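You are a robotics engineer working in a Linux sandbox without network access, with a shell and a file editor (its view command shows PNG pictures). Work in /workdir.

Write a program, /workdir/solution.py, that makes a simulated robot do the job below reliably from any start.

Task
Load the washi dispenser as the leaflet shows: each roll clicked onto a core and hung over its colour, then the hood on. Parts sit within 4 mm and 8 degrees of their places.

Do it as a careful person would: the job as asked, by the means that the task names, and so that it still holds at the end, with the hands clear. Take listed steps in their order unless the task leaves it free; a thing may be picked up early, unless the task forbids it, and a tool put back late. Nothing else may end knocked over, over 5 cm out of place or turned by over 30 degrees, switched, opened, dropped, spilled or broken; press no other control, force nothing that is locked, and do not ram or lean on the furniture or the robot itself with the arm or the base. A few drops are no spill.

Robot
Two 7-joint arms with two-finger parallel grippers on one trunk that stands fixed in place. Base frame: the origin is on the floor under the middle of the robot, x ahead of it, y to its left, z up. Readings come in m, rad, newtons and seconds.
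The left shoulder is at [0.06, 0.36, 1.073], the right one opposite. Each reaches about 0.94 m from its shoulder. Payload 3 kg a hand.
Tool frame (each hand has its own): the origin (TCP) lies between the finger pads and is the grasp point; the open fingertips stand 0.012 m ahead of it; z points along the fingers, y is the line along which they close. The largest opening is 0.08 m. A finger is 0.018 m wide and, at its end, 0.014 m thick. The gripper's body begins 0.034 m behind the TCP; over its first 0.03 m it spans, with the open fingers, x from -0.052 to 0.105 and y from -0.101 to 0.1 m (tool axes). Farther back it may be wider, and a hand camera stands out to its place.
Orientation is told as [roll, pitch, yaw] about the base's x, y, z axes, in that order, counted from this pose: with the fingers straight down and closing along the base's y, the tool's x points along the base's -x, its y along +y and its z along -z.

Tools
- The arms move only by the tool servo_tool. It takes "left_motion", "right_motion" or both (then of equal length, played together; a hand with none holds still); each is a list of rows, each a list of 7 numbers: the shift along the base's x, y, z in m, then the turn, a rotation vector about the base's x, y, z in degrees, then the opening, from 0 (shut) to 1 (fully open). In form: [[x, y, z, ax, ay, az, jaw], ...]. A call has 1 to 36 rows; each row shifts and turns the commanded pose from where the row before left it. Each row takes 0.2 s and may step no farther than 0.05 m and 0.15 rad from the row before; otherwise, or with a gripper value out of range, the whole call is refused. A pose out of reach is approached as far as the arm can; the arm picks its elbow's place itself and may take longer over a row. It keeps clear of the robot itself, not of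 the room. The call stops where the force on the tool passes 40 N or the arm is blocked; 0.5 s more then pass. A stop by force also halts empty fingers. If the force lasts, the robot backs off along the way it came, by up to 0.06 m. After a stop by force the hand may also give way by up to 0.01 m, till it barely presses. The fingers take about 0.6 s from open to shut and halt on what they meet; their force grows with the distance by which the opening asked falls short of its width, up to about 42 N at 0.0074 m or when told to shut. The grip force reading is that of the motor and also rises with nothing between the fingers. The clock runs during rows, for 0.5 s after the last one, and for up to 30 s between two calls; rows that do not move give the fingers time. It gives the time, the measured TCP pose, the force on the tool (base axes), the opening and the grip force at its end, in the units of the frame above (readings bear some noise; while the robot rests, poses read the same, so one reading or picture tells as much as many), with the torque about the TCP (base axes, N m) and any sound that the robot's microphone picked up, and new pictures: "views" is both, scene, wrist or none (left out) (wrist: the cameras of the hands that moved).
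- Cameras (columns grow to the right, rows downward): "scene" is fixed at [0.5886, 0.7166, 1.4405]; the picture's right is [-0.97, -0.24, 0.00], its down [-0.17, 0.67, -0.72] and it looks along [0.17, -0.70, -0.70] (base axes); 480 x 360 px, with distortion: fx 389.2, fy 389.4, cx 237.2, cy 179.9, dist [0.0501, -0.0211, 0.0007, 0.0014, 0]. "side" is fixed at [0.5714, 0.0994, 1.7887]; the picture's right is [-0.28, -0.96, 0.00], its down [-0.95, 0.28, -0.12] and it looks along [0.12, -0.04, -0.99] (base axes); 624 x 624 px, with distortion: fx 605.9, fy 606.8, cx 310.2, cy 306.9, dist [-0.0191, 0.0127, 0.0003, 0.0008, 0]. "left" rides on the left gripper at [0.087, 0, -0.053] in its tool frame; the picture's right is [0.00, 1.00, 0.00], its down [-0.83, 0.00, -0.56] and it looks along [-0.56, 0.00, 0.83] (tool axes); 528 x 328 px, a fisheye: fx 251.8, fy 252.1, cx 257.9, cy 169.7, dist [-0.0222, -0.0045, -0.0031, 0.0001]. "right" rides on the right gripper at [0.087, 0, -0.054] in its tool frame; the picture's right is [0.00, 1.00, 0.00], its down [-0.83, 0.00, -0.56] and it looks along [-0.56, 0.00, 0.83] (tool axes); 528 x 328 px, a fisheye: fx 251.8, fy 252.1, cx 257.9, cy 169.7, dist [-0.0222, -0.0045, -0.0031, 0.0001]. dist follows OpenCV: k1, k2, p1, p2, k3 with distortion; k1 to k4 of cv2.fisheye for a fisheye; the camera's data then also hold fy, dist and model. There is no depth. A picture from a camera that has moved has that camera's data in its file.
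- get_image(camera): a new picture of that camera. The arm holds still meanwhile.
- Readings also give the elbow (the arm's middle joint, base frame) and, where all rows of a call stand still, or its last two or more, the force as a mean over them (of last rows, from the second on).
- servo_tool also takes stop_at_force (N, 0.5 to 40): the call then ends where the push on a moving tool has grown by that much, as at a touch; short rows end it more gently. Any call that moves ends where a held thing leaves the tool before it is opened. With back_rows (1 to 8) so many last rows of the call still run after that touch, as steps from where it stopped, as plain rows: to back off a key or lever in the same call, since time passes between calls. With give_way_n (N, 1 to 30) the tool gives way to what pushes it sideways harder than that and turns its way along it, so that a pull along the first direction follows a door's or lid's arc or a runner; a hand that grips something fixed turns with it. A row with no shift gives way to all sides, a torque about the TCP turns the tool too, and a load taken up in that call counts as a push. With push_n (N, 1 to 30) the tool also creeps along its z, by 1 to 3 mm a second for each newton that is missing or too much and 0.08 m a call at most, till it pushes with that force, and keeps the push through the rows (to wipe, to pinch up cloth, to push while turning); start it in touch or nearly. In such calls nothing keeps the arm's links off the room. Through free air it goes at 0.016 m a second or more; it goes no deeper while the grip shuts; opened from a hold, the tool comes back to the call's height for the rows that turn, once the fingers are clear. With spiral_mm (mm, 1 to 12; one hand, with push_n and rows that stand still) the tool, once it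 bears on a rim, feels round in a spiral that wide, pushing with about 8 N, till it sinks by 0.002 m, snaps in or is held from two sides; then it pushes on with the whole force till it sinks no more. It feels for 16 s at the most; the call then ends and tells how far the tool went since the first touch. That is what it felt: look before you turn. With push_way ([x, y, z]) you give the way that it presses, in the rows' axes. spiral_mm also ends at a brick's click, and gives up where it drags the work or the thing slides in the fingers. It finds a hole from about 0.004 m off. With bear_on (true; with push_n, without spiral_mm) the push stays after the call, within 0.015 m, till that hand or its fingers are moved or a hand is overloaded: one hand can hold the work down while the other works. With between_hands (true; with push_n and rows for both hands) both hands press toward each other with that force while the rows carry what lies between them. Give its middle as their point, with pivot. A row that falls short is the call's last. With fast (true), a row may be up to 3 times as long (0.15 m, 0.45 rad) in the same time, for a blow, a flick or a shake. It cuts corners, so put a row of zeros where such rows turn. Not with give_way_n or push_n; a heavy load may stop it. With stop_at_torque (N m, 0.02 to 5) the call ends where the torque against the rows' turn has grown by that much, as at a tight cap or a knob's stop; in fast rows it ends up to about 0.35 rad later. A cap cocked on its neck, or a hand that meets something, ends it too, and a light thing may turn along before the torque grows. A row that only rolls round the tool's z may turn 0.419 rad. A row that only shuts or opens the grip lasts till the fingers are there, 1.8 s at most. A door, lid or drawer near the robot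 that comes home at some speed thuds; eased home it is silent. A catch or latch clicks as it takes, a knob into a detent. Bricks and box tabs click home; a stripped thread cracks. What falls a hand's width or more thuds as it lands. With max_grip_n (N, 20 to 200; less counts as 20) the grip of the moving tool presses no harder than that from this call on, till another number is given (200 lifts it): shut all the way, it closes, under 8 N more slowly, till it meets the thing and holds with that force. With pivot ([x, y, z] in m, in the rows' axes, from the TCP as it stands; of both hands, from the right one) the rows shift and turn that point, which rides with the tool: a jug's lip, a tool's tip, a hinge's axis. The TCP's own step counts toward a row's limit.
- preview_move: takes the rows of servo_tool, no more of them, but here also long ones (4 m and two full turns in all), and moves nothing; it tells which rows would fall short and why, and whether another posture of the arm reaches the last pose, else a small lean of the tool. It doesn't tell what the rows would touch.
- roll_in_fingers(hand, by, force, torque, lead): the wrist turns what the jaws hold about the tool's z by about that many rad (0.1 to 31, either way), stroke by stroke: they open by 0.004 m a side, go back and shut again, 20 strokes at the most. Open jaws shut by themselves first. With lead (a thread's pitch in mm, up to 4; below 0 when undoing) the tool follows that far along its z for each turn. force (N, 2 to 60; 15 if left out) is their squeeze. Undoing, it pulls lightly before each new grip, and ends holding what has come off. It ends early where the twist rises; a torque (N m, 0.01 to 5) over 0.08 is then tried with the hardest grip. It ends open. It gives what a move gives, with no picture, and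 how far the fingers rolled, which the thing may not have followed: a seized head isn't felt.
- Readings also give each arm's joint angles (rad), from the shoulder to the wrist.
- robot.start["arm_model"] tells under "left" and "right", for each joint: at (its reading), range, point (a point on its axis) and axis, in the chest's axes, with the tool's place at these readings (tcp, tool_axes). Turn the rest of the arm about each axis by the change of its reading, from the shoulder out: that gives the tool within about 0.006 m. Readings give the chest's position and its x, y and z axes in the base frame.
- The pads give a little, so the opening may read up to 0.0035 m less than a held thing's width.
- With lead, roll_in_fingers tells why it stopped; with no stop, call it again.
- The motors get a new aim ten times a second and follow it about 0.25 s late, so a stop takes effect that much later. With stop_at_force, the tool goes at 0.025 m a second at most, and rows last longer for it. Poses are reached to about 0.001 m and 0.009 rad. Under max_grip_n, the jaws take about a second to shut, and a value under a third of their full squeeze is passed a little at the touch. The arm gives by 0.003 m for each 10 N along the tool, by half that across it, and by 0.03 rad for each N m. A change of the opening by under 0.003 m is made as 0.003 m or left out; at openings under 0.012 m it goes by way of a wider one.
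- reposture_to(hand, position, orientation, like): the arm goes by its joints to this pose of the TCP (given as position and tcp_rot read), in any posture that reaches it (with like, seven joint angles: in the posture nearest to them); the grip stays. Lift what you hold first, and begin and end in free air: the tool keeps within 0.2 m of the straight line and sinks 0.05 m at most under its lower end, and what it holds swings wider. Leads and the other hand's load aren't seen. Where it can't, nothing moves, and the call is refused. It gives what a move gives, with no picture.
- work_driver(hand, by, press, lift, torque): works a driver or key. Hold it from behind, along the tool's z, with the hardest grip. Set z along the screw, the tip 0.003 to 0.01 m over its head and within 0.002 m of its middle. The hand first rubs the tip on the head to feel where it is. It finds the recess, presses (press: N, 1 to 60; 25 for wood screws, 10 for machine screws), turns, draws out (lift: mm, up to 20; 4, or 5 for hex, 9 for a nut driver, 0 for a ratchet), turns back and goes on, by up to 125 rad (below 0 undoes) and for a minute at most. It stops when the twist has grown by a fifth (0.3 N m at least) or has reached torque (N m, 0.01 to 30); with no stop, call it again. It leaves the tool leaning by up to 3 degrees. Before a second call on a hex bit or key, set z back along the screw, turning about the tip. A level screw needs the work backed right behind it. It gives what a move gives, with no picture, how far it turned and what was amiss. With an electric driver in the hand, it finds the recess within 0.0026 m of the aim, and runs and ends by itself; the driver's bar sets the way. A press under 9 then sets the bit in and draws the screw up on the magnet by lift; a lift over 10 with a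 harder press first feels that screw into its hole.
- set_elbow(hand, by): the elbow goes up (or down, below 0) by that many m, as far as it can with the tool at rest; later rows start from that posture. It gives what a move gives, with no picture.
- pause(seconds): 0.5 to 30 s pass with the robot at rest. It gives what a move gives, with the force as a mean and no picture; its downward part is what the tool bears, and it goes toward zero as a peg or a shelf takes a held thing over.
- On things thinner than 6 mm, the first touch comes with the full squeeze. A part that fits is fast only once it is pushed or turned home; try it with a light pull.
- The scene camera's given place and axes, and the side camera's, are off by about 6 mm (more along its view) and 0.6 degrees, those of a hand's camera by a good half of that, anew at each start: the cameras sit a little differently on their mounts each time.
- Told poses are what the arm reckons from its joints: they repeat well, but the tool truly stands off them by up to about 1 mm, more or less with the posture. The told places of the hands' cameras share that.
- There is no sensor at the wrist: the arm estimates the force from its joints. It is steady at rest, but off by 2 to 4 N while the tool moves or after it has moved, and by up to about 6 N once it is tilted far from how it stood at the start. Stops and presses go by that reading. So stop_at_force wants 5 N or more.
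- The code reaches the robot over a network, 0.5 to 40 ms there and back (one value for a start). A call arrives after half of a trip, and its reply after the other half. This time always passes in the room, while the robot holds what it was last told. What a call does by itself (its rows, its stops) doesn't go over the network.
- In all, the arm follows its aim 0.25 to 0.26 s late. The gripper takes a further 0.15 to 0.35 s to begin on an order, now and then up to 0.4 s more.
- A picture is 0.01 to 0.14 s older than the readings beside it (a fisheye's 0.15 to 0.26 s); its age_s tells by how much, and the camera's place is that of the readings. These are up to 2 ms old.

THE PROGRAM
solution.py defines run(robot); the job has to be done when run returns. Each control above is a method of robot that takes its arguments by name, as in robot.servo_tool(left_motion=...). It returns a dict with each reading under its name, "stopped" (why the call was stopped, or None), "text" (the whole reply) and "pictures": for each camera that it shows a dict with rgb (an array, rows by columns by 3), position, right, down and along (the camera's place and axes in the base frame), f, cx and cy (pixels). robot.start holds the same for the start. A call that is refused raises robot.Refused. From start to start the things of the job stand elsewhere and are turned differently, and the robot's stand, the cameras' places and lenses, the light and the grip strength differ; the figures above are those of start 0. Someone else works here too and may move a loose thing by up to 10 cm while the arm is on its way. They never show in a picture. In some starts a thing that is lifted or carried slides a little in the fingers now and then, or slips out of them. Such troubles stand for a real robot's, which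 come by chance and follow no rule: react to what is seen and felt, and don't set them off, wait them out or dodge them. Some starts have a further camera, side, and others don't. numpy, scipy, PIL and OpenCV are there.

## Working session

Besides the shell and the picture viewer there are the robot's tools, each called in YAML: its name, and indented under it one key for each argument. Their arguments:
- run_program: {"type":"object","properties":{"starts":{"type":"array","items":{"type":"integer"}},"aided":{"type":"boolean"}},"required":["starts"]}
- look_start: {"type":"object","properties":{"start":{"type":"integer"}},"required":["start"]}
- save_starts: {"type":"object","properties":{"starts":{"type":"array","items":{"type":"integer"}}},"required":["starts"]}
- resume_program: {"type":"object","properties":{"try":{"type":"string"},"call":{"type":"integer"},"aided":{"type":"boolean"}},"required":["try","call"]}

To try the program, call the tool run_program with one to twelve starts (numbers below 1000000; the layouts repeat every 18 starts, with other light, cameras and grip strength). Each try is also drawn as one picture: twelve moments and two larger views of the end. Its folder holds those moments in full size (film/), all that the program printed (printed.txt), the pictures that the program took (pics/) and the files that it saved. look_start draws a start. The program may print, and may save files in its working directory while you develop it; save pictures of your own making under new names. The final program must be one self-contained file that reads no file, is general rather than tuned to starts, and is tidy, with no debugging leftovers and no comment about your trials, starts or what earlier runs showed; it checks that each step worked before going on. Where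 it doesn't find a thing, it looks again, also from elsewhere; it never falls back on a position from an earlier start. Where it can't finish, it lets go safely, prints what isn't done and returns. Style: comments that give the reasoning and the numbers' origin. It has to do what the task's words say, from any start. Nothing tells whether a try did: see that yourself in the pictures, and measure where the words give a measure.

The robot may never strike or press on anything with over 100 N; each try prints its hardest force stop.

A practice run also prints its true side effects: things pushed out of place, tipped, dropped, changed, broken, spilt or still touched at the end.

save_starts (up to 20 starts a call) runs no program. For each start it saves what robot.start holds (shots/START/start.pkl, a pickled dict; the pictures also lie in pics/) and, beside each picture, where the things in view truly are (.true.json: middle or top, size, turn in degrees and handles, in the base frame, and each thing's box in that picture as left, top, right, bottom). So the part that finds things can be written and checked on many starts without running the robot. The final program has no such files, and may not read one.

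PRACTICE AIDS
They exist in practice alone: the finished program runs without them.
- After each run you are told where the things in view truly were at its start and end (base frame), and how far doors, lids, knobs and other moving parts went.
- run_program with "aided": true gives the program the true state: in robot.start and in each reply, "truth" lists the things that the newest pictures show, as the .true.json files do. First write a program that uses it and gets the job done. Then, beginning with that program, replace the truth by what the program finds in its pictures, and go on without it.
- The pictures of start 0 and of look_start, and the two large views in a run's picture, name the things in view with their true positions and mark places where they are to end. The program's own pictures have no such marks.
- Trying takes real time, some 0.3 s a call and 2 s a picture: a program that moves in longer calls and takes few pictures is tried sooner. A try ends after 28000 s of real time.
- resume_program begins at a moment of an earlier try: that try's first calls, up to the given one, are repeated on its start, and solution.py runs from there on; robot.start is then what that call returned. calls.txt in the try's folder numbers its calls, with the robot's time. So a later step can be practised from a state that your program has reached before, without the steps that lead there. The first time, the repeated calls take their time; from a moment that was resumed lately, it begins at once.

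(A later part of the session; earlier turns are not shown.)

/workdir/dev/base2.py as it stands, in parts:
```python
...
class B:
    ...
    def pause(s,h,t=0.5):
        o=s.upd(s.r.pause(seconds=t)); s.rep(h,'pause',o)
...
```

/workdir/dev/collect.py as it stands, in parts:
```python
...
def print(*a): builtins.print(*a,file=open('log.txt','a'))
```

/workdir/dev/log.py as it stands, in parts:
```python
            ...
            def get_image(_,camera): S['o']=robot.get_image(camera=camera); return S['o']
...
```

```bash
cd /workdir && sed -n 92,112p runs/046_start5008/log.txt | cut -c1-300; echo; grep -h "at 40 N" runs/0[34]*/log.txt | cut -c1-150 | sort | uniq -c | sort -rn | head -40; echo; sed -n 280,292p runs/046_start5004/log.txt | cut -c1-260; echo; sed -n 136,146p runs/046_start5005/log.txt | cut -c1-260; echo;  sed -n 155,165p runs/046_start5015/log.txt | cut -c1-260
```

```text
    confirm dispenser True ag 1.00 sight 0.65 (0.7400 0.0755 0.7491 t0) moved 0.5 mm 0.0 deg err [0.  0.5 0.1] tilt 0 dyaw -0.2
    confirm orange roll True ag 0.92 sight 0.67 (0.7402 0.1211 0.7858 t89) moved 1.4 mm 0.9 deg err [ 0.2  0.1 -0.2] tilt 90
    hung orange roll True [ 0.  -1.2 -0.6] 0.9
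PLAN t=227 shift_aside<toward_core<advance yellow roll 1.9s FROM_ABOVE right cost 3.8 (0.624 -0.354 0.757 yaw 20 th 14 sl 1) -> (0.619 -0.246 0.763 yaw 30 th 0 sl 0) h 0.811 via 0
  view 29 pick right [ 0.624 -0.354  0.812]
    confirm yellow roll True ag 0.93 sight 1.00 (0.6232 -0.3539 0.7480 t1) moved 3.0 mm 14.8 deg err [0.2 0.1 1. ] tilt 0
    !! pick failed yellow roll
PLAN t=241 shift_aside<toward_core<advance yellow roll 1.9s FROM_ABOVE right cost 3.7 (0.623 -0.354 0.754 yaw 21 th -1 sl 0) -> (0.619 -0.246 0.763 yaw 30 th 0 sl 0) h 0.811 via 0
  view 30 pick right [ 0.623 -0.354  0.81 ]
    confirm yellow roll True ag 0.96 sight 1.00 (0.6235 -0.3536 0.7475 t1) moved 0.7 mm 0.3 deg err [0.5 0.4 0.5] tilt 0
      play right 1 12 aim [ 0.6234 -0.3537  0.7547] err [0.1 0.6 0.6] F [0.2, -1.3, 0.8] w 0.0642  
      play right 1 aim [ 0.6234 -0.3537  0.7547] err [-0.   0.7  1.1] F [0.6, -1.0, 1.2] w 0.0409 ['stopped in row 1 (right hand): the force on the tool passed its limit at 40 N (the reading'] 
  view 31 set_down<shift_aside right [ 0.619 -0.246  0.81 ]
    in_hand yellow roll ag 1.00 slid [-0.4  0.8  1.3] turned 2.0 err [-0.1  0.2  0.3] tilt 2
      play right 1 6 aim [ 0.6193 -0.2457  0.7595] err [-0.5 -0.4  4.5] F [-1.2, -1.0, 1.3] w 0.0408 ['stopped in row 1 (right hand): the force on the tool changed by as much as was asked; the '] 
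    lower 0.5 
PLAN t=259 toward_core<advance yellow roll 0.4s FROM_ABOVE left cost 1.5 (0.618 -0.245 0.765 yaw -60 th -12 sl 0) -> (0.688 0.320 0.798 yaw -30 th -12 sl 0) h 0.846 via 0
  view 32 pick left [ 0.618 -0.244  0.819]
    confirm yellow roll True ag 1.00 sight 1.00 (0.6192 -0.2458 0.7568 t1) moved 0.5 mm 0.9 deg err [0.2 1.2 0.8] tilt 0
      play left 1 12 aim [ 0.6182 -0.2442  0.7651] err [ 0.1  0.1 -0.5] F [0.5, -1.6, 2.0] w 0.0637  
      play left 1 aim [ 0.6182 -0.2442  0.7651] err [ 0.1  0.3 -0.8] F [0.4, -1.5, 2.1] w 0.0408  

      1       play right 4 aim [0.7031 0.0309 0.8181] err [-0.5  0.3  1.4] F [-1.1, 1.5, 2.9] w 0.0638 ['stopped in row 4 (right hand): the force on the tool 
      1       play right 3 aim [0.7054 0.0311 0.8175] err [-0.9 -1.1  1.4] F [-2.0, 0.1, 1.7] w 0.0638 ['stopped in row 3 (right hand): the force on the tool 
      1       play right 1 aim [ 0.6234 -0.3537  0.7547] err [-0.   0.7  1.1] F [0.6, -1.0, 1.2] w 0.0409 ['stopped in row 1 (right hand): the force on the to
      1       play right 1 6 aim [ 0.639  -0.166   0.7549] err [-0.7  0.3  6.5] F [0.4, 0.3, 2.8] w 0.0406 ['stopped in row 1 (right hand): the force on the t
      1       play right 1 6 aim [ 0.5588 -0.2465  0.7595] err [ 0.7 -0.6  4.8] F [-1.8, 0.3, 1.2] w 0.0407 ['stopped in row 1 (right hand): the force on the 
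      1       play left 1 6 aim [ 0.5689 -0.1549  0.7549] err [-0.7  0.5  8.4] F [2.3, -0.1, 1.9] w 0.0407 ['stopped in row 1 (left hand): the force on the to

      play left 1 12 aim [0.6171 0.1959 0.7635] err [ 0.7 -0.4  0.1] F [-0.9, 0.5, -0.2] w 0.064  
      play left 1 aim [0.6171 0.1959 0.7635] err [ 0.3 -0.2 -0.3] F [0.6, 2.3, 0.1] w 0.0408  
  view 68 give_core<toward_core left [0.688 0.396 0.844]
    in_hand purple roll ag 1.00 slid [0.4 0.3 0.3] turned 0.6 err [-0.6  0.9  0.4] tilt 179
    core [1.2 1.1 0. ] ag 0.94 sight 0.80
      play left 1 6 aim [0.6897 0.3969 0.7918] err [ 0.7  0.6 15. ] F [0.3, 1.9, -0.6] w 0.0424 ['stopped in row 1 (left hand): the force on the tool changed by as much as was asked; the c'] 
    lower 11.0 !!!
      play left 2 25 [0, 0, -1] 4 aim [0.6904 0.3975 0.8068] err [ -4.9  -1.9 -10.2] F [0.1, 3.1, 0.1] w 0.0428 ['the left tool went since the first touch: [-0.0048, -0.0014, -0.0009]', 'heard: snap', 'stopped in row 2 (left hand): it sank and bears again, or 
PLAN t=781 toward_bay<advance purple roll 8.4s HALF_WAY left cost 4.8 (0.685 0.398 0.793 yaw -60 th -45 sl 1) -> (0.616 0.073 0.773 yaw -135 th 44 sl 10) h 0.821 via 0
  view 69 pick left [0.685 0.398 0.847]
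    confirm purple roll True ag 0.84 sight 1.00 (0.6861 0.3958 0.7903 t1) moved 0.5 mm 0.9 deg err [0.1 0.8 0.3] tilt 180
      play left 1 12 aim [0.685  0.3977 0.7924] err [ 0.1  0.2 -0.7] F [0.0, 2.9, 0.6] w 0.0636  
      play left 1 aim [0.685  0.3977 0.7924] err [ 0.1  0.2 -0.8] F [0.0, 2.9, 0.6] w 0.0432  

      play left 1 aim [ 0.6915 -0.0759  0.7744] err [-0.4 -0.1 -0.1] F [-0.2, 0.1, 0.8] w 0.0424  
  view 39 toward_bay<advance left [0.59  0.039 0.837]
    in_hand yellow roll ag 0.98 slid [ 0.3 -0.3  0.3] turned 0.7 err [-0.7 -0.9  0.6] tilt 90
    confirm dispenser True ag 0.95 sight 0.42 (0.5891 0.0246 0.7493 t0) moved 1.2 mm 0.0 deg err [-0.9 -0.4  0.3] tilt 0 dyaw 0.0
      play left 2 6 aim [0.5884 0.0404 0.7854] err [ 0.6  0.7 30.3] F [0.9, -0.4, 0.1] w 0.0424 ['stopped in row 1 (left hand): the force on the tool changed by as much as was asked; the c'] 
    lower 26.3 !!!
  view 40 toward_bay<advance left [0.588 0.041 0.837]
    in_hand yellow roll ag 0.99 slid [0.  0.1 0.1] turned 0.2 err [ 0.  -0.5  0.8] tilt 91
    confirm dispenser True ag 0.97 sight 0.41 (0.5896 0.0244 0.7492 t0) moved 0.6 mm 0.0 deg err [-0.4 -0.6  0.2] tilt 0 dyaw -0.0
      play left 2 6 aim [0.5889 0.0401 0.7852] err [0.1 0.1 4.6] F [-0.4, -0.6, 1.7] w 0.0424 ['stopped in row 2 (left hand): the force on the tool changed by as much as was asked; the c'] 
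    lower 0.6 

  view 43 give_core<toward_core left [0.676 0.317 0.848]
    in_hand green roll ag 0.85 slid [1.4 1.3 0.1] turned 0.1 err [1.  0.3 0.5] tilt 1
    core [-0.9  0.  -0.2] ag 0.74 sight 1.00
      play left 1 6 aim [0.6732 0.316  0.7951] err [-0.   0.5 16.9] F [-0.4, -0.1, 0.3] w 0.043 ['stopped in row 1 (left hand): the force on the tool changed by as much as was asked; the c'] 
    lower 12.9 !!!
      play left 2 25 [0, 0, -1] 4 aim [0.6732 0.3165 0.812 ] err [  1.3   1.1 -12.5] F [0.2, -1.5, 0.5] w 0.0427 ['the left tool went since the first touch: [0.0008, 0.0012, -0.0011]', 'heard: snap', 'stopped in row 2 (left hand): it sank and bears again, or i
PLAN t=422 toward_bay<advance green roll 2.7s HALF_WAY left cost 4.4 (0.679 0.322 0.793 yaw -70 th -46 sl -0) -> (0.537 0.112 0.773 yaw -135 th 45 sl -0) h 0.831 via 0
  view 44 pick left [0.679 0.321 0.848]
    confirm green roll True ag 0.80 sight 1.00 (0.6800 0.3196 0.7899 t1) moved 0.6 mm 0.6 deg err [ 0.   0.6 -0.1] tilt 0
      play left 1 12 aim [0.6793 0.3217 0.792 ] err [ 0.  -0.2  0.4] F [-0.1, 0.8, 2.2] w 0.0638  
      play left 1 aim [0.6793 0.3217 0.792 ] err [-0.3 -0.4 -0. ] F [0.2, 1.5, 2.7] w 0.0428  
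```

```bash
cd /workdir && cp v/final_candidate3.py solution.py && cmp solution.py runs/044_start5004/solution.py && echo "identical to the validated version" && ls runs | grep -c start60
```

```text
identical to the validated version
0
```

run_program:
  starts: [6006,6007,6008,6009,6010,6011,6012,6013,6014,6015,6016,6017]

```text
start 6006: the program ran to its end; ended at 617 s after 338 calls; force stops 0; side effects: none; picture: runs/047_start6006/film.png
truly, at the start (base frame, m): tape core middle [0.54, 0.19, 0.79], turned 90.0 degrees; tape core middle [0.54, 0.268, 0.79], turned 90.0 degrees; tape core middle [0.54, 0.346, 0.79], turned 90.0 degrees; tape core middle [0.63, 0.19, 0.79], turned 90.0 degrees; tape core middle [0.63, 0.268, 0.79], turned 90.0 degrees; tape core middle [0.63, 0.346, 0.79], turned 90.0 degrees; dust hood middle [0.7, 0.025, 0.788], turned -90.0 degrees; red washi roll middle [0.467, -0.034, 0.756], turned 53.0 degrees; orange washi roll middle [0.539, -0.43, 0.747], turned 141.0 degrees; yellow washi roll middle [0.717, -0.151, 0.756], turned -110.0 degrees; green washi roll middle [0.63, -0.296, 0.756], turned 90.0 degrees; blue washi roll middle [0.462, -0.159, 0.756], turned 152.0 degrees; purple washi roll middle [0.493, -0.245, 0.756], turned -100.0 degrees; washi dispenser middle [0.59, 0.025, 0.772], turned -90.0 degrees; loading board middle [0.59, 0.025, 0.76], turned -90.0 degrees
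truly, at the end (base frame, m): tape core middle [0.59, 0.102, 0.786], turned 1.0 degrees; tape core middle [0.591, 0.04, 0.786], turned 0.0 degrees; tape core middle [0.591, -0.023, 0.786], turned 0.0 degrees; tape core middle [0.591, 0.071, 0.786], turned -179.0 degrees; tape core middle [0.591, 0.009, 0.786], turned 0.0 degrees; tape core middle [0.592, -0.053, 0.786], turned -179.0 degrees; dust hood middle [0.592, 0.025, 0.795], turned -89.0 degrees; red washi roll middle [0.59, 0.102, 0.786], turned 1.0 degrees; orange washi roll middle [0.591, 0.071, 0.786], turned 1.0 degrees; yellow washi roll middle [0.591, 0.04, 0.786], turned -180.0 degrees; green washi roll middle [0.591, 0.009, 0.786], turned 0.0 degrees; blue washi roll middle [0.591, -0.023, 0.786], turned 0.0 degrees; purple washi roll middle [0.592, -0.053, 0.786], turned 1.0 degrees

start 6007: the program ran to its end; ended at 868 s after 412 calls; force stops 0; side effects: washi core2 on the floor; washi roll4 on the floor; picture: runs/047_start6007/film.png
truly, at the start (base frame, m): tape core middle [0.49, 0.14, 0.79], turned 90.0 degrees; tape core middle [0.49, 0.218, 0.79], turned 90.0 degrees; tape core middle [0.49, 0.296, 0.79], turned 90.0 degrees; tape core middle [0.58, 0.14, 0.79], turned 90.0 degrees; tape core middle [0.58, 0.218, 0.79], turned 90.0 degrees; tape core middle [0.58, 0.296, 0.79], turned 90.0 degrees; dust hood middle [0.734, -0.112, 0.784], turned 89.0 degrees; red washi roll middle [0.505, -0.299, 0.756], turned 141.0 degrees; orange washi roll middle [0.453, 0.058, 0.756], turned 56.0 degrees; yellow washi roll middle [0.399, -0.195, 0.756], turned -151.0 degrees; green washi roll middle [0.58, -0.346, 0.756], turned 90.0 degrees; blue washi roll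 middle [0.401, -0.379, 0.756], turned 123.0 degrees; purple washi roll middle [0.616, -0.444, 0.747], turned -38.0 degrees; washi dispenser middle [0.54, -0.025, 0.772], turned -90.0 degrees; loading board middle [0.54, -0.025, 0.76], turned -90.0 degrees
truly, at the end (base frame, m): tape core middle [0.54, 0.052, 0.786], turned 0.0 degrees; tape core middle [0.54, -0.009, 0.786], turned 0.0 degrees; tape core middle [0.303, -0.044, 0.014], turned -146.0 degrees; tape core middle [0.54, 0.021, 0.786], turned -180.0 degrees; tape core middle [0.54, -0.041, 0.786], turned 0.0 degrees; tape core middle [0.58, 0.296, 0.79], turned 90.0 degrees; dust hood middle [0.734, -0.112, 0.784], turned 89.0 degrees; red washi roll middle [0.54, 0.052, 0.786], turned 0.0 degrees; orange washi roll middle [0.54, 0.021, 0.786], turned -180.0 degrees; yellow washi roll middle [0.54, -0.009, 0.786], turned 180.0 degrees; green washi roll middle [0.54, -0.041, 0.786], turned 0.0 degrees; blue washi roll middle [0.303, -0.044, 0.014], turned -49.0 degrees; purple washi roll middle [0.616, -0.444, 0.747], turned -38.0 degrees
Not finished: the blue roll was not found. Not in place: blue roll, purple roll, hood.

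start 6008: the program ran to its end; ended at 853 s after 423 calls; force stops 1, the hardest at 40 N; side effects: none; picture: runs/047_start6008/film.png
truly, at the start (base frame, m): tape core middle [0.69, 0.19, 0.79], turned 90.0 degrees; tape core middle [0.69, 0.268, 0.79], turned 90.0 degrees; tape core middle [0.69, 0.346, 0.79], turned 90.0 degrees; tape core middle [0.78, 0.19, 0.79], turned 90.0 degrees; tape core middle [0.78, 0.268, 0.79], turned 90.0 degrees; tape core middle [0.78, 0.346, 0.79], turned 90.0 degrees; dust hood middle [0.6, 0.019, 0.788], turned 99.0 degrees; red washi roll middle [0.811, -0.125, 0.756], turned 177.0 degrees; orange washi roll middle [0.72, -0.234, 0.756], turned -90.0 degrees; yellow washi roll middle [0.87, -0.257, 0.756], turned -128.0 degrees; green washi roll middle [0.78, -0.296, 0.756], turned 90.0 degrees; blue washi roll middle [0.627, -0.395, 0.747], turned -36.0 degrees; purple washi roll middle [0.649, -0.308, 0.756], turned 67.0 degrees; washi dispenser middle [0.74, 0.025, 0.772], turned -90.0 degrees; loading board middle [0.74, 0.025, 0.76], turned -90.0 degrees
truly, at the end (base frame, m): tape core middle [0.74, 0.103, 0.786], turned 0.0 degrees; tape core middle [0.74, 0.041, 0.786], turned 0.0 degrees; tape core middle [0.74, -0.052, 0.786], turned 0.0 degrees; tape core middle [0.739, 0.072, 0.786], turned 0.0 degrees; tape core middle [0.741, 0.01, 0.786], turned 0.0 degrees; tape core middle [0.74, -0.02, 0.786], turned -180.0 degrees; dust hood middle [0.74, 0.025, 0.795], turned 90.0 degrees; red washi roll middle [0.74, 0.103, 0.786], turned -179.0 degrees; orange washi roll middle [0.739, 0.072, 0.786], turned -180.0 degrees; yellow washi roll middle [0.74, 0.041, 0.786], turned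 -180.0 degrees; green washi roll middle [0.741, 0.01, 0.786], turned -180.0 degrees; blue washi roll middle [0.74, -0.02, 0.786], turned 0.0 degrees; purple washi roll middle [0.74, -0.052, 0.786], turned -180.0 degrees

start 6009: the program ran to its end; ended at 592 s after 328 calls; force stops 0; side effects: none; picture: runs/047_start6009/film.png
truly, at the start (base frame, m): tape core middle [0.59, 0.24, 0.79], turned 90.0 degrees; tape core middle [0.59, 0.318, 0.79], turned 90.0 degrees; tape core middle [0.59, 0.396, 0.79], turned 90.0 degrees; tape core middle [0.68, 0.24, 0.79], turned 90.0 degrees; tape core middle [0.68, 0.318, 0.79], turned 90.0 degrees; tape core middle [0.68, 0.396, 0.79], turned 90.0 degrees; dust hood middle [0.537, 0.088, 0.788], turned 99.0 degrees; red washi roll middle [0.788, -0.089, 0.756], turned 92.0 degrees; orange washi roll middle [0.841, -0.191, 0.747], turned 99.0 degrees; yellow washi roll middle [0.531, -0.251, 0.756], turned 46.0 degrees; green washi roll middle [0.68, -0.246, 0.756], turned 90.0 degrees; blue washi roll middle [0.67, -0.158, 0.756], turned -50.0 degrees; purple washi roll middle [0.611, -0.082, 0.756], turned -118.0 degrees; washi dispenser middle [0.64, 0.075, 0.772], turned -90.0 degrees; loading board middle [0.64, 0.075, 0.76], turned -90.0 degrees
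truly, at the end (base frame, m): tape core middle [0.64, 0.121, 0.786], turned -179.0 degrees; tape core middle [0.64, 0.09, 0.786], turned 0.0 degrees; tape core middle [0.64, -0.002, 0.786], turned 180.0 degrees; tape core middle [0.64, 0.152, 0.786], turned -180.0 degrees; tape core middle [0.64, 0.059, 0.786], turned 0.0 degrees; tape core middle [0.64, 0.028, 0.786], turned 180.0 degrees; dust hood middle [0.639, 0.075, 0.795], turned 90.0 degrees; red washi roll middle [0.64, 0.152, 0.786], turned -180.0 degrees; orange washi roll middle [0.64, 0.121, 0.786], turned -179.0 degrees; yellow washi roll middle [0.64, 0.09, 0.786], turned 0.0 degrees; green washi roll middle [0.64, 0.059, 0.786], turned 0.0 degrees; blue washi roll middle [0.64, 0.028, 0.786], turned 0.0 degrees; purple washi roll middle [0.64, -0.002, 0.786], turned 0.0 degrees

start 6010: the program ran to its end; ended at 626 s after 341 calls; force stops 0; side effects: none; picture: runs/047_start6010/film.png
truly, at the start (base frame, m): tape core middle [0.59, 0.24, 0.79], turned 90.0 degrees; tape core middle [0.59, 0.318, 0.79], turned 90.0 degrees; tape core middle [0.59, 0.396, 0.79], turned 90.0 degrees; tape core middle [0.68, 0.24, 0.79], turned 90.0 degrees; tape core middle [0.68, 0.318, 0.79], turned 90.0 degrees; tape core middle [0.68, 0.396, 0.79], turned 90.0 degrees; dust hood middle [0.81, 0.159, 0.787], turned -112.0 degrees; red washi roll middle [0.803, -0.003, 0.754], turned 77.0 degrees; orange washi roll middle [0.549, 0.209, 0.756], turned -84.0 degrees; yellow washi roll middle [0.537, 0.061, 0.756], turned 174.0 degrees; green washi roll middle [0.68, -0.246, 0.756], turned 90.0 degrees; blue washi roll middle [0.509, -0.145, 0.756], turned 134.0 degrees;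 purple washi roll middle [0.496, -0.029, 0.756], turned 82.0 degrees; washi dispenser middle [0.64, 0.075, 0.772], turned -90.0 degrees; loading board middle [0.64, 0.075, 0.76], turned -90.0 degrees
truly, at the end (base frame, m): tape core middle [0.638, 0.152, 0.786], turned 1.0 degrees; tape core middle [0.639, 0.089, 0.786], turned 0.0 degrees; tape core middle [0.639, -0.004, 0.786], turned -180.0 degrees; tape core middle [0.639, 0.121, 0.786], turned 0.0 degrees; tape core middle [0.639, 0.058, 0.786], turned 0.0 degrees; tape core middle [0.638, 0.028, 0.786], turned -180.0 degrees; dust hood middle [0.639, 0.075, 0.795], turned -90.0 degrees; red washi roll middle [0.638, 0.152, 0.786], turned 1.0 degrees; orange washi roll middle [0.639, 0.121, 0.786], turned -180.0 degrees; yellow washi roll middle [0.639, 0.089, 0.786], turned 0.0 degrees; green washi roll middle [0.639, 0.058, 0.786], turned -180.0 degrees; blue washi roll middle [0.638, 0.028, 0.786], turned -180.0 degrees; purple washi roll middle [0.639, -0.004, 0.786], turned -180.0 degrees

start 6011: the program ran to its end; ended at 779 s after 414 calls; force stops 0; side effects: none; picture: runs/047_start6011/film.png
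truly, at the start (base frame, m): tape core middle [0.64, 0.24, 0.79], turned 90.0 degrees; tape core middle [0.64, 0.318, 0.79], turned 90.0 degrees; tape core middle [0.64, 0.396, 0.79], turned 90.0 degrees; tape core middle [0.73, 0.24, 0.79], turned 90.0 degrees; tape core middle [0.73, 0.318, 0.79], turned 90.0 degrees; tape core middle [0.73, 0.396, 0.79], turned 90.0 degrees; dust hood middle [0.836, 0.072, 0.788], turned -111.0 degrees; red washi roll middle [0.596, 0.05, 0.756], turned -34.0 degrees; orange washi roll middle [0.571, 0.191, 0.756], turned 10.0 degrees; yellow washi roll middle [0.705, -0.351, 0.747], turned -23.0 degrees; green washi roll middle [0.73, -0.246, 0.756], turned 90.0 degrees; blue washi roll middle [0.837, -0.313, 0.747], turned -152.0 degrees; purple washi roll middle [0.804, -0.091, 0.756], turned -65.0 degrees; washi dispenser middle [0.69, 0.075, 0.772], turned -90.0 degrees; loading board middle [0.69, 0.075, 0.76], turned -90.0 degrees
truly, at the end (base frame, m): tape core middle [0.689, 0.152, 0.786], turned 0.0 degrees; tape core middle [0.689, 0.091, 0.786], turned 0.0 degrees; tape core middle [0.689, -0.003, 0.786], turned -180.0 degrees; tape core middle [0.689, 0.121, 0.786], turned 0.0 degrees; tape core middle [0.69, 0.059, 0.786], turned 0.0 degrees; tape core middle [0.689, 0.029, 0.786], turned -180.0 degrees; dust hood middle [0.689, 0.075, 0.795], turned -90.0 degrees; red washi roll middle [0.689, 0.152, 0.786], turned -180.0 degrees; orange washi roll middle [0.689, 0.121, 0.786], turned 0.0 degrees; yellow washi roll middle [0.689, 0.091, 0.786], turned -180.0 degrees; green washi roll middle [0.69, 0.059, 0.786], turned 0.0 degrees; blue washi roll middle [0.689, 0.029, 0.786], turned -180.0 degrees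; purple washi roll middle [0.689, -0.003, 0.786], turned 0.0 degrees

start 6012: the program ran to its end; ended at 711 s after 386 calls; force stops 0; side effects: none; picture: runs/047_start6012/film.png
truly, at the start (base frame, m): tape core middle [0.69, 0.24, 0.79], turned 90.0 degrees; tape core middle [0.69, 0.318, 0.79], turned 90.0 degrees; tape core middle [0.69, 0.396, 0.79], turned 90.0 degrees; tape core middle [0.78, 0.24, 0.79], turned 90.0 degrees; tape core middle [0.78, 0.318, 0.79], turned 90.0 degrees; tape core middle [0.78, 0.396, 0.79], turned 90.0 degrees; dust hood middle [0.878, 0.101, 0.788], turned 58.0 degrees; red washi roll middle [0.855, -0.088, 0.756], turned 124.0 degrees; orange washi roll middle [0.674, -0.352, 0.747], turned -109.0 degrees; yellow washi roll middle [0.776, -0.146, 0.756], turned -117.0 degrees; green washi roll middle [0.78, -0.246, 0.756], turned 90.0 degrees; blue washi roll middle [0.598, -0.209, 0.756], turned -77.0 degrees; purple washi roll middle [0.64, -0.013, 0.756], turned 176.0 degrees; washi dispenser middle [0.74, 0.075, 0.772], turned -90.0 degrees
truly, at the end (base frame, m): tape core middle [0.74, 0.152, 0.786], turned 0.0 degrees; tape core middle [0.74, 0.091, 0.786], turned 0.0 degrees; tape core middle [0.74, -0.002, 0.786], turned -180.0 degrees; tape core middle [0.74, 0.121, 0.786], turned 180.0 degrees; tape core middle [0.74, 0.059, 0.786], turned 1.0 degrees; tape core middle [0.74, 0.029, 0.786], turned -180.0 degrees; dust hood middle [0.741, 0.076, 0.795], turned 90.0 degrees; red washi roll middle [0.74, 0.152, 0.786], turned 0.0 degrees; orange washi roll middle [0.74, 0.121, 0.786], turned 0.0 degrees; yellow washi roll middle [0.74, 0.091, 0.786], turned -180.0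 degrees; green washi roll middle [0.74, 0.059, 0.786], turned -179.0 degrees; blue washi roll middle [0.74, 0.029, 0.786], turned 0.0 degrees; purple washi roll middle [0.74, -0.002, 0.786], turned -180.0 degrees

start 6013: the program ran to its end; ended at 658 s after 361 calls; force stops 1, the hardest at 40 N; side effects: none; picture: runs/047_start6013/film.png
truly, at the start (base frame, m): tape core middle [0.54, 0.19, 0.79], turned 90.0 degrees; tape core middle [0.54, 0.268, 0.79], turned 90.0 degrees; tape core middle [0.54, 0.346, 0.79], turned 90.0 degrees; tape core middle [0.63, 0.19, 0.79], turned 90.0 degrees; tape core middle [0.63, 0.268, 0.79], turned 90.0 degrees; tape core middle [0.63, 0.346, 0.79], turned 90.0 degrees; dust hood middle [0.772, 0.068, 0.786], turned 75.0 degrees; red washi roll middle [0.681, -0.231, 0.756], turned -135.0 degrees; orange washi roll middle [0.512, -0.235, 0.756], turned 10.0 degrees; yellow washi roll middle [0.475, -0.404, 0.747], turned 27.0 degrees; green washi roll middle [0.63, -0.296, 0.756], turned 90.0 degrees; blue washi roll middle [0.445, -0.067, 0.756], turned -129.0 degrees; purple washi roll middle [0.444, -0.215, 0.756], turned -25.0 degrees; washi dispenser middle [0.59, 0.025, 0.772], turned -90.0 degrees; loading board middle [0.59, 0.025, 0.76], turned -90.0 degrees
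truly, at the end (base frame, m): tape core middle [0.59, 0.104, 0.786], turned 0.0 degrees; tape core middle [0.59, 0.041, 0.786], turned 0.0 degrees; tape core middle [0.59, -0.021, 0.786], turned 0.0 degrees; tape core middle [0.59, 0.072, 0.786], turned 0.0 degrees; tape core middle [0.59, 0.009, 0.786], turned 0.0 degrees; tape core middle [0.59, -0.053, 0.786], turned -180.0 degrees; dust hood middle [0.591, 0.025, 0.795], turned 90.0 degrees; red washi roll middle [0.59, 0.104, 0.786], turned 180.0 degrees; orange washi roll middle [0.59, 0.072, 0.786], turned 0.0 degrees; yellow washi roll middle [0.59, 0.041, 0.786], turned 0.0 degrees; green washi roll middle [0.59, 0.009, 0.786], turned 0.0 degrees; blue washi roll middle [0.59, -0.021, 0.786], turned -180.0 degrees; purple washi roll middle [0.59, -0.053, 0.786], turned 0.0 degrees

start 6014: the program ran to its end; ended at 649 s after 361 calls; force stops 0; side effects: none; picture: runs/047_start6014/film.png
truly, at the start (base frame, m): tape core middle [0.59, 0.24, 0.79], turned 90.0 degrees; tape core middle [0.59, 0.318, 0.79], turned 90.0 degrees; tape core middle [0.59, 0.396, 0.79], turned 90.0 degrees; tape core middle [0.68, 0.24, 0.79], turned 90.0 degrees; tape core middle [0.68, 0.318, 0.79], turned 90.0 degrees; tape core middle [0.68, 0.396, 0.79], turned 90.0 degrees; dust hood middle [0.818, -0.132, 0.786], turned 84.0 degrees; red washi roll middle [0.77, 0.096, 0.756], turned 63.0 degrees; orange washi roll middle [0.549, -0.235, 0.756], turned 71.0 degrees; yellow washi roll middle [0.659, -0.177, 0.756], turned 22.0 degrees; green washi roll middle [0.68, -0.246, 0.756], turned 90.0 degrees; blue washi roll middle [0.56, 0.098, 0.756], turned -29.0 degrees; purple washi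 roll middle [0.602, -0.383, 0.747], turned 82.0 degrees; washi dispenser middle [0.64, 0.075, 0.772], turned -90.0 degrees; loading board middle [0.64, 0.075, 0.76], turned -90.0 degrees
truly, at the end (base frame, m): tape core middle [0.64, 0.152, 0.786], turned 0.0 degrees; tape core middle [0.64, 0.09, 0.786], turned 0.0 degrees; tape core middle [0.64, -0.003, 0.786], turned 180.0 degrees; tape core middle [0.64, 0.122, 0.786], turned 0.0 degrees; tape core middle [0.64, 0.059, 0.786], turned 0.0 degrees; tape core middle [0.64, 0.029, 0.786], turned 180.0 degrees; dust hood middle [0.64, 0.075, 0.795], turned 90.0 degrees; red washi roll middle [0.64, 0.152, 0.786], turned 0.0 degrees; orange washi roll middle [0.64, 0.122, 0.786], turned -180.0 degrees; yellow washi roll middle [0.64, 0.09, 0.786], turned -180.0 degrees; green washi roll middle [0.64, 0.059, 0.786], turned 0.0 degrees; blue washi roll middle [0.64, 0.029, 0.786], turned 0.0 degrees; purple washi roll middle [0.64, -0.003, 0.786], turned 180.0 degrees

start 6015: the program ran to its end; ended at 647 s after 338 calls; force stops 0; side effects: none; picture: runs/047_start6015/film.png
truly, at the start (base frame, m): tape core middle [0.54, 0.14, 0.79], turned 90.0 degrees; tape core middle [0.54, 0.218, 0.79], turned 90.0 degrees; tape core middle [0.54, 0.296, 0.79], turned 90.0 degrees; tape core middle [0.63, 0.14, 0.79], turned 90.0 degrees; tape core middle [0.63, 0.218, 0.79], turned 90.0 degrees; tape core middle [0.63, 0.296, 0.79], turned 90.0 degrees; dust hood middle [0.464, 0.053, 0.788], turned -92.0 degrees; red washi roll middle [0.468, -0.204, 0.756], turned -81.0 degrees; orange washi roll middle [0.695, -0.168, 0.756], turned 65.0 degrees; yellow washi roll middle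 [0.52, -0.271, 0.756], turned -73.0 degrees; green washi roll middle [0.63, -0.346, 0.756], turned 90.0 degrees; blue washi roll middle [0.696, -0.243, 0.756], turned -23.0 degrees; purple washi roll middle [0.61, -0.483, 0.747], turned 175.0 degrees; washi dispenser middle [0.59, -0.025, 0.772], turned -90.0 degrees; loading board middle [0.59, -0.025, 0.76], turned -90.0 degrees; dispenser leaflet middle [0.931, -0.051, 0.873], turned -71.0 degrees
truly, at the end (base frame, m): tape core middle [0.589, -0.009, 0.786], turned 180.0 degrees; tape core middle [0.589, -0.041, 0.786], turned 180.0 degrees; tape core middle [0.59, -0.071, 0.786], turned -180.0 degrees; tape core middle [0.59, 0.053, 0.786], turned -180.0 degrees; tape core middle [0.59, 0.021, 0.786], turned -180.0 degrees; tape core middle [0.59, -0.103, 0.786], turned -180.0 degrees; dust hood middle [0.59, -0.025, 0.795], turned -90.0 degrees; red washi roll middle [0.59, 0.053, 0.786], turned 0.0 degrees; orange washi roll middle [0.59, 0.021, 0.786], turned -180.0 degrees; yellow washi roll middle [0.589, -0.009, 0.786], turned 0.0 degrees; green washi roll middle [0.589, -0.041, 0.786], turned 180.0 degrees; blue washi roll middle [0.59, -0.071, 0.786], turned 0.0 degrees; purple washi roll middle [0.59, -0.103, 0.786], turned 0.0 degrees

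start 6016: the program ran to its end; ended at 768 s after 403 calls; force stops 0; side effects: none; picture: runs/047_start6016/film.png
truly, at the start (base frame, m): tape core middle [0.69, 0.24, 0.79], turned 90.0 degrees; tape core middle [0.69, 0.318, 0.79], turned 90.0 degrees; tape core middle [0.69, 0.396, 0.79], turned 90.0 degrees; tape core middle [0.78, 0.24, 0.79], turned 90.0 degrees; tape core middle [0.78, 0.318, 0.79], turned 90.0 degrees; tape core middle [0.78, 0.396, 0.79], turned 90.0 degrees; dust hood middle [0.874, 0.074, 0.788], turned 99.0 degrees; red washi roll middle [0.672, -0.181, 0.756], turned -27.0 degrees; orange washi roll middle [0.626, -0.096, 0.756], turned 109.0 degrees; yellow washi roll middle [0.623, -0.354, 0.747], turned 58.0 degrees; green washi roll middle [0.78, -0.246, 0.756], turned 90.0 degrees; blue washi roll middle [0.827, -0.366, 0.747], turned 65.0 degrees; purple washi roll middle [0.882, -0.246, 0.756], turned -139.0 degrees; washi dispenser middle [0.74, 0.075, 0.772], turned -90.0 degrees; loading board middle [0.74, 0.075, 0.76], turned -90.0 degrees
truly, at the end (base frame, m): tape core middle [0.74, 0.152, 0.786], turned 0.0 degrees; tape core middle [0.74, 0.09, 0.786], turned 0.0 degrees; tape core middle [0.74, -0.003, 0.786], turned -180.0 degrees; tape core middle [0.74, 0.121, 0.786], turned 0.0 degrees; tape core middle [0.74, 0.059, 0.786], turned 0.0 degrees; tape core middle [0.74, 0.028, 0.786], turned -180.0 degrees; dust hood middle [0.741, 0.075, 0.795], turned 90.0 degrees; red washi roll middle [0.74, 0.152, 0.786], turned 180.0 degrees; orange washi roll middle [0.74, 0.121, 0.786], turned -180.0 degrees; yellow washi roll middle [0.74, 0.09, 0.786], turned 0.0 degrees; green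 washi roll middle [0.74, 0.059, 0.786], turned -180.0 degrees; blue washi roll middle [0.74, 0.028, 0.786], turned -180.0 degrees; purple washi roll middle [0.74, -0.003, 0.786], turned 0.0 degrees

start 6017: the program ran to its end; ended at 664 s after 351 calls; force stops 0; side effects: none; picture: runs/047_start6017/film.png
truly, at the start (base frame, m): tape core middle [0.39, 0.14, 0.79], turned 90.0 degrees; tape core middle [0.39, 0.218, 0.79], turned 90.0 degrees; tape core middle [0.39, 0.296, 0.79], turned 90.0 degrees; tape core middle [0.48, 0.14, 0.79], turned 90.0 degrees; tape core middle [0.48, 0.218, 0.79], turned 90.0 degrees; tape core middle [0.48, 0.296, 0.79], turned 90.0 degrees; dust hood middle [0.55, -0.025, 0.788], turned -90.0 degrees; red washi roll middle [0.629, -0.137, 0.747], turned 22.0 degrees; orange washi roll middle [0.322, -0.006, 0.756], turned -174.0 degrees; yellow washi roll middle [0.351, -0.092, 0.756], turned 40.0 degrees; green washi roll middle [0.48, -0.346, 0.756], turned 90.0 degrees; blue washi roll middle [0.345, -0.165, 0.756], turned 0.0 degrees; purple washi roll middle [0.35, 0.074, 0.756], turned -53.0 degrees; dispenser leaflet middle [0.822, -0.019, 0.873], turned -96.0 degrees; washi dispenser middle [0.44, -0.025, 0.772], turned -90.0 degrees; loading board middle [0.44, -0.025, 0.76], turned -90.0 degrees
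truly, at the end (base frame, m): tape core middle [0.44, 0.021, 0.786], turned 0.0 degrees; tape core middle [0.44, -0.009, 0.786], turned 0.0 degrees; tape core middle [0.44, -0.071, 0.786], turned -180.0 degrees; tape core middle [0.441, 0.053, 0.786], turned -180.0 degrees; tape core middle [0.441, -0.04, 0.786], turned 180.0 degrees; tape core middle [0.44, -0.103, 0.786], turned 180.0 degrees; dust hood middle [0.44, -0.024, 0.795], turned -90.0 degrees; red washi roll middle [0.441, 0.053, 0.786], turned -180.0 degrees; orange washi roll middle [0.44, 0.021, 0.786], turned 0.0 degrees; yellow washi roll middle [0.44, -0.009, 0.786], turned 0.0 degrees; green washi roll middle [0.441, -0.04, 0.786], turned 179.0 degrees; blue washi roll middle [0.44, -0.071, 0.786], turned -180.0 degrees; purple washi roll middle [0.44, -0.103, 0.786], turned 0.0 degrees
```

View /workdir/runs/047_start6007/film.png

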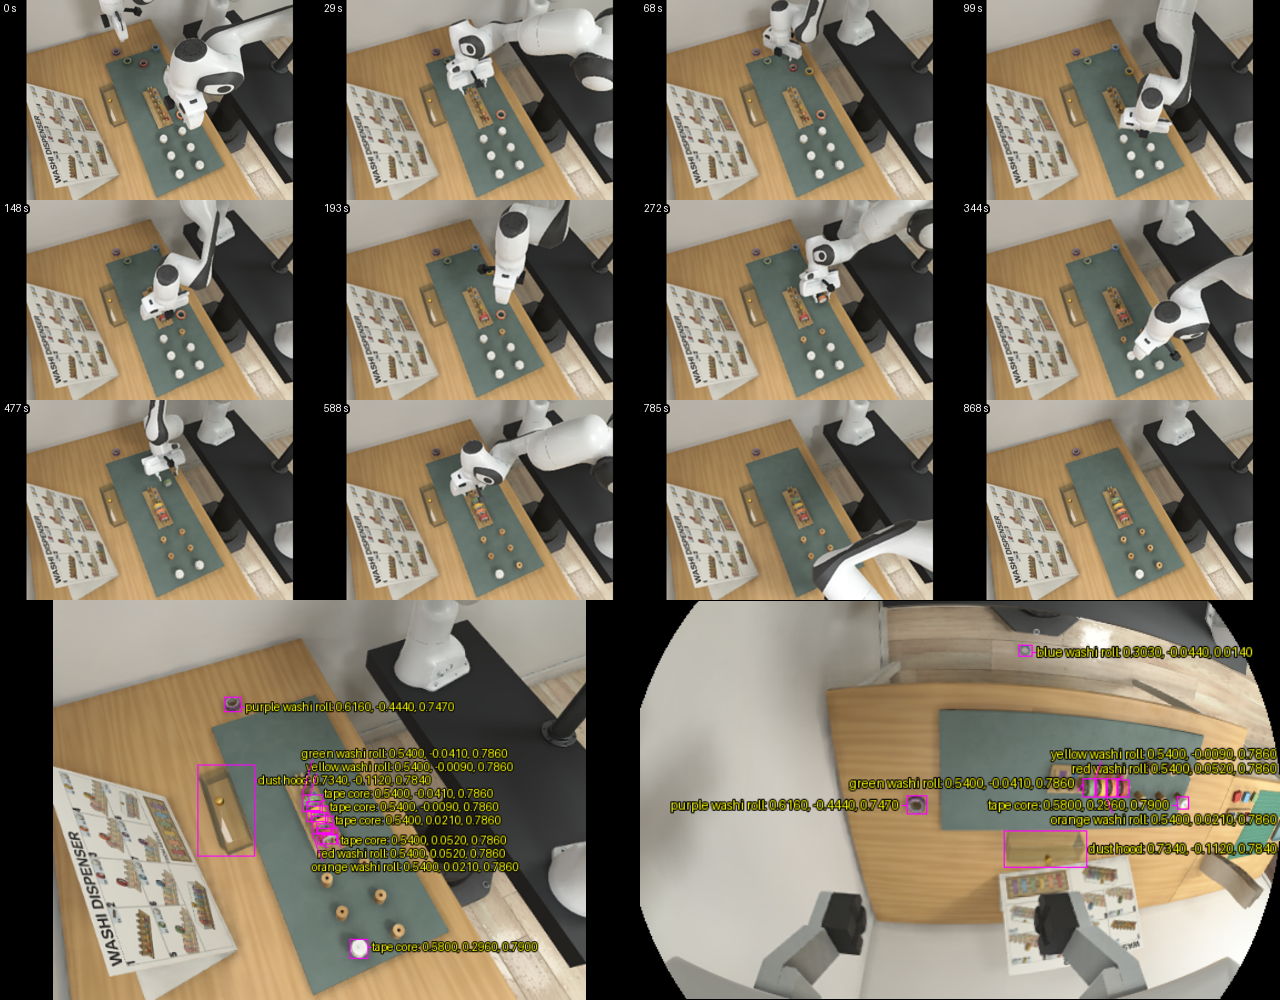

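```bash
cd /workdir; ls runs/047_start6007/pics | grep png | tr '\n' ' '; echo; sed -n 225,320p runs/047_start6007/calls.txt | tr '\n' ';'; echo; cat runs/047_start6007/pics/$(ls runs/047_start6007/pics | grep json | sed -n 40p); cat dev/mont.py
```

```text
000_left.png 000_right.png 000_scene.png 000_side.png 003_left.png 004_right.png 009_left.png 012_left.png 014_left.png 017_left.png 019_left.png 022_left.png 028_right.png 030_right.png 033_right.png 035_right.png 040_right.png 043_right.png 046_right.png 048_right.png 051_right.png 053_right.png 056_right.png 062_right.png 073_right.png 079_right.png 090_right.png 096_right.png 103_right.png 108_left.png 118_left.png 120_left.png 123_left.png 129_right.png 139_right.png 142_right.png 144_right.png 149_left.png 154_left.png 167_left.png 172_left.png 180_left.png 186_left.png 192_left.png 194_left.png 204_left.png 206_left.png 209_left.png 211_left.png 217_left.png 231_right.png 236_right.png 246_left.png 252_left.png 258_left.png 262_right.png 265_right.png 271_right.png 283_right.png 289_right.png 299_left.png 304_left.png 311_left.png 313_left.png 315_left.png 321_left.png 335_right.png 341_right.png 350_left.png 360_left.png 362_left.png 364_left.png 366_left.png 368_left.png 371_left.png 373_left.png 375_left.png 379_right.png 382_right.png 386_left.png 388_left.png 390_left.png 392_left.png 396_right.png 399_right.png 403_left.png 405_left.png 407_left.png 411_right.png 414_right.png 416_right.png 418_right.png 420_right.png 424_left.png 426_left.png 429_left.png 431_left.png 433_left.png 435_left.png 439_left.png 444_right.png 446_right.png 450_right.png 452_right.png 458_left.png 460_left.png 
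225 423.1 s get_image;226 427.0 s servo_tool;227 427.0 s get_image;228 428.2 s servo_tool;229 429.8 s servo_tool;230 431.4 s servo_tool;231 439.1 s servo_tool;232 439.9 s servo_tool;233 439.9 s get_image;234 441.4 s servo_tool;235 443.1 s servo_tool;236 444.5 s servo_tool;237 445.2 s servo_tool;238 446.7 s servo_tool;239 447.8 s servo_tool;240 449.1 s servo_tool;241 452.3 s servo_tool;242 454.7 s reposture_to;243 456.5 s servo_tool;244 456.5 s get_image;245 457.9 s servo_tool;246 459.5 s servo_tool;247 461.1 s servo_tool;248 468.8 s servo_tool;249 469.8 s servo_tool;250 469.8 s get_image;251 471.3 s servo_tool;252 472.7 s servo_tool;253 474.1 s servo_tool;254 475.3 s servo_tool;255 476.6 s servo_tool;256 478.6 s servo_tool;257 481.2 s reposture_to;258 488.8 s servo_tool;259 488.8 s get_image;260 490.1 s servo_tool;261 491.6 s servo_tool;262 493.6 s servo_tool;263 496.8 s servo_tool;264 496.8 s get_image;265 498.2 s servo_tool;266 500.6 s servo_tool;267 502.1 s servo_tool;268 503.2 s servo_tool;269 504.5 s servo_tool;270 504.6 s get_image;271 509.8 s servo_tool;272 509.8 s get_image;273 512.7 s servo_tool;274 512.7 s get_image;275 514.1 s servo_tool;276 515.6 s servo_tool;277 517.3 s servo_tool;278 525.0 s servo_tool;279 526.5 s servo_tool;280 526.5 s get_image;281 528.0 s servo_tool;282 529.8 s servo_tool;283 531.0 s servo_tool;284 531.7 s servo_tool;285 533.1 s servo_tool;286 534.3 s servo_tool;287 535.6 s servo_tool;288 537.7 s servo_tool;289 540.5 s reposture_to;290 541.7 s servo_tool;291 545.0 s reposture_to;292 546.7 s servo_tool;293 546.8 s get_image;294 548.0 s servo_tool;295 549.7 s servo_tool;296 551.3 s servo_tool;297 558.6 s servo_tool;298 558.6 s get_image;299 560.2 s servo_tool;300 561.5 s servo_tool;301 563.0 s servo_tool;302 563.9 s servo_tool;303 565.2 s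 servo_tool;304 567.4 s servo_tool;305 571.2 s reposture_to;306 578.8 s servo_tool;307 578.8 s get_image;308 580.2 s servo_tool;309 581.8 s servo_tool;310 583.4 s servo_tool;311 585.9 s servo_tool;312 587.2 s servo_tool;313 588.3 s servo_tool;314 589.6 s servo_tool;315 594.5 s servo_tool;316 594.5 s get_image;317 600.7 s servo_tool;318 600.8 s get_image;319 603.5 s servo_tool;320 603.5 s get_image;
{"position": [0.6789, 0.1215, 0.8231], "right": [-0.1773, -0.9841, -0.0051], "down": [-0.1827, 0.0278, 0.9827], "along": [-0.967, 0.1752, -0.1847], "f": 251.8, "cx": 257.9, "cy": 169.7, "fy": 252.1, "dist": [-0.0222, -0.0045, -0.0031, 0.0001], "model": "fisheye", "age_s": 0.172}import sys,pickle,cv2,numpy as np
out=sys.argv[1]; sc=float(sys.argv[2]); cols=int(sys.argv[3]); ims=[]
for f in sys.argv[4:]:
    crop=None
    if ':' in f: f,c=f.split(':'); crop=list(map(int,c.split(',')))
    im=pickle.load(open(f,'rb'))['pic']['rgb'][...,::-1] if f.endswith('pkl') else cv2.imread(f)
    if crop: im=im[crop[1]:crop[3],crop[0]:crop[2]]
    im=cv2.resize(np.ascontiguousarray(im),None,fx=sc,fy=sc,interpolation=cv2.INTER_CUBIC if sc>1 else cv2.INTER_AREA)
    cv2.putText(im,f.split('/')[-1][:-4],(4,14),0,0.5,(255,0,255),1)
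    ims.append(im)
H=max(i.shape[0] for i in ims); W=max(i.shape[1] for i in ims)
ims=[np.pad(i,((0,H-i.shape[0]),(0,W-i.shape[1]),(0,0))) for i in ims]
while len(ims)%cols: ims.append(ims[0]*0)
cv2.imwrite(out,np.vstack([np.hstack(ims[i:i+cols]) for i in range(0,len(ims),cols)]))
```

```bash
cd /workdir && P=runs/047_start6007/pics; python dev/mont.py v/m.png 1.2 2 $P/335_right.png $P/341_right.png $P/350_left.png $P/360_left.png $P/362_left.png $P/364_left.png; for n in 335_right 341_right 350_left 360_left; do cut -c1-170 $P/$n.json; echo; done; cat > v/probe.py <<'EOF'
import numpy as np
def run(robot):
    s=robot.start
    print(s["text"]); print(s["stopped"])
EOF
```

```text
{"position": [0.4255, 0.2192, 0.8235], "right": [-0.7663, 0.6425, 0.0045], "down": [0.125, 0.1422, 0.9819], "along": [0.6303, 0.753, -0.1892], "f": 251.8, "cx": 257.9, "c

{"position": [0.4391, -0.1041, 0.9193], "right": [1.0, -0.0034, -0.0008], "down": [-0.0034, -0.9818, -0.1896], "along": [-0.0001, 0.1896, -0.9818], "f": 251.8, "cx": 257.

{"position": [0.4377, -0.0398, 0.8832], "right": [1.0, 0.0018, -0.0035], "down": [0.0035, -0.8296, 0.5583], "along": [-0.002, -0.5584, -0.8296], "f": 251.8, "cx": 257.9, 

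{"position": [0.4527, -0.0735, 0.9902], "right": [0.0029, 1.0, -0.0026], "down": [0.9452, -0.0019, 0.3264], "along": [0.3264, -0.0034, -0.9452], "f": 251.8, "cx": 257.9, 
```

View /workdir/v/m.png

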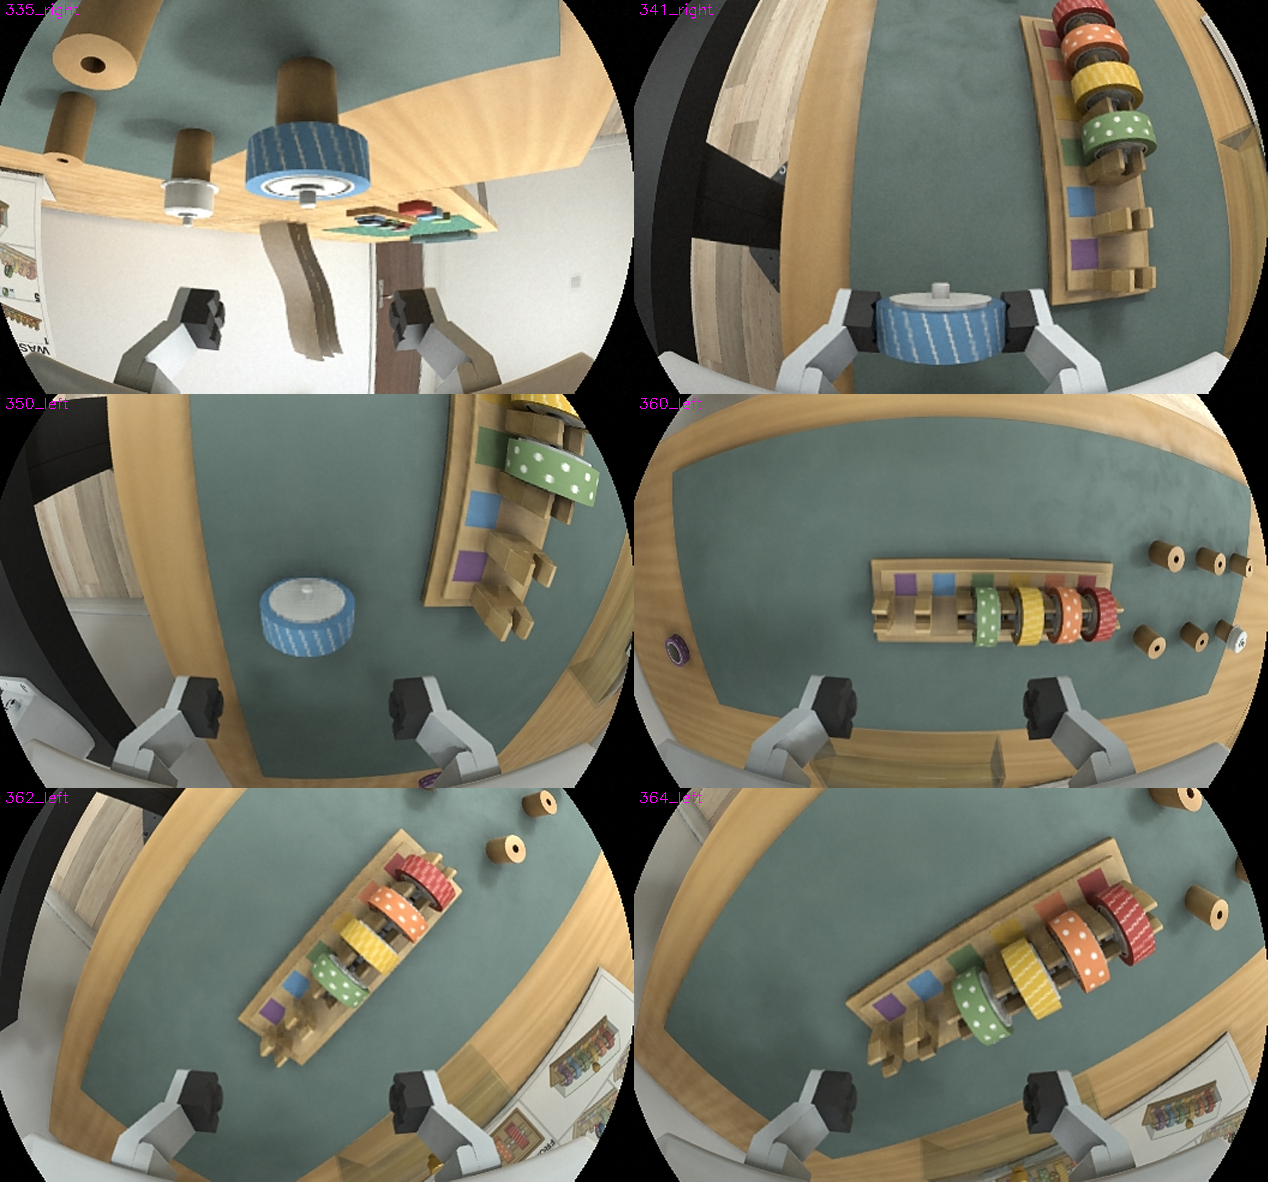

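```bash
cd /workdir && cat > solution.py <<'EOF'
def run(robot):
    print(robot.start["text"])
    for t in robot.start.get("truth") or []:
        if "blue" in t["name"]: print(t)
    for i in range(3):
        r = robot.get_image(camera="scene")
        print(r["time"] if "time" in r else "", [t for t in r.get("truth") or [] if "blue" in t["name"]])
        robot.pause(seconds=0.5)
EOF
```

```text
(no output)
```

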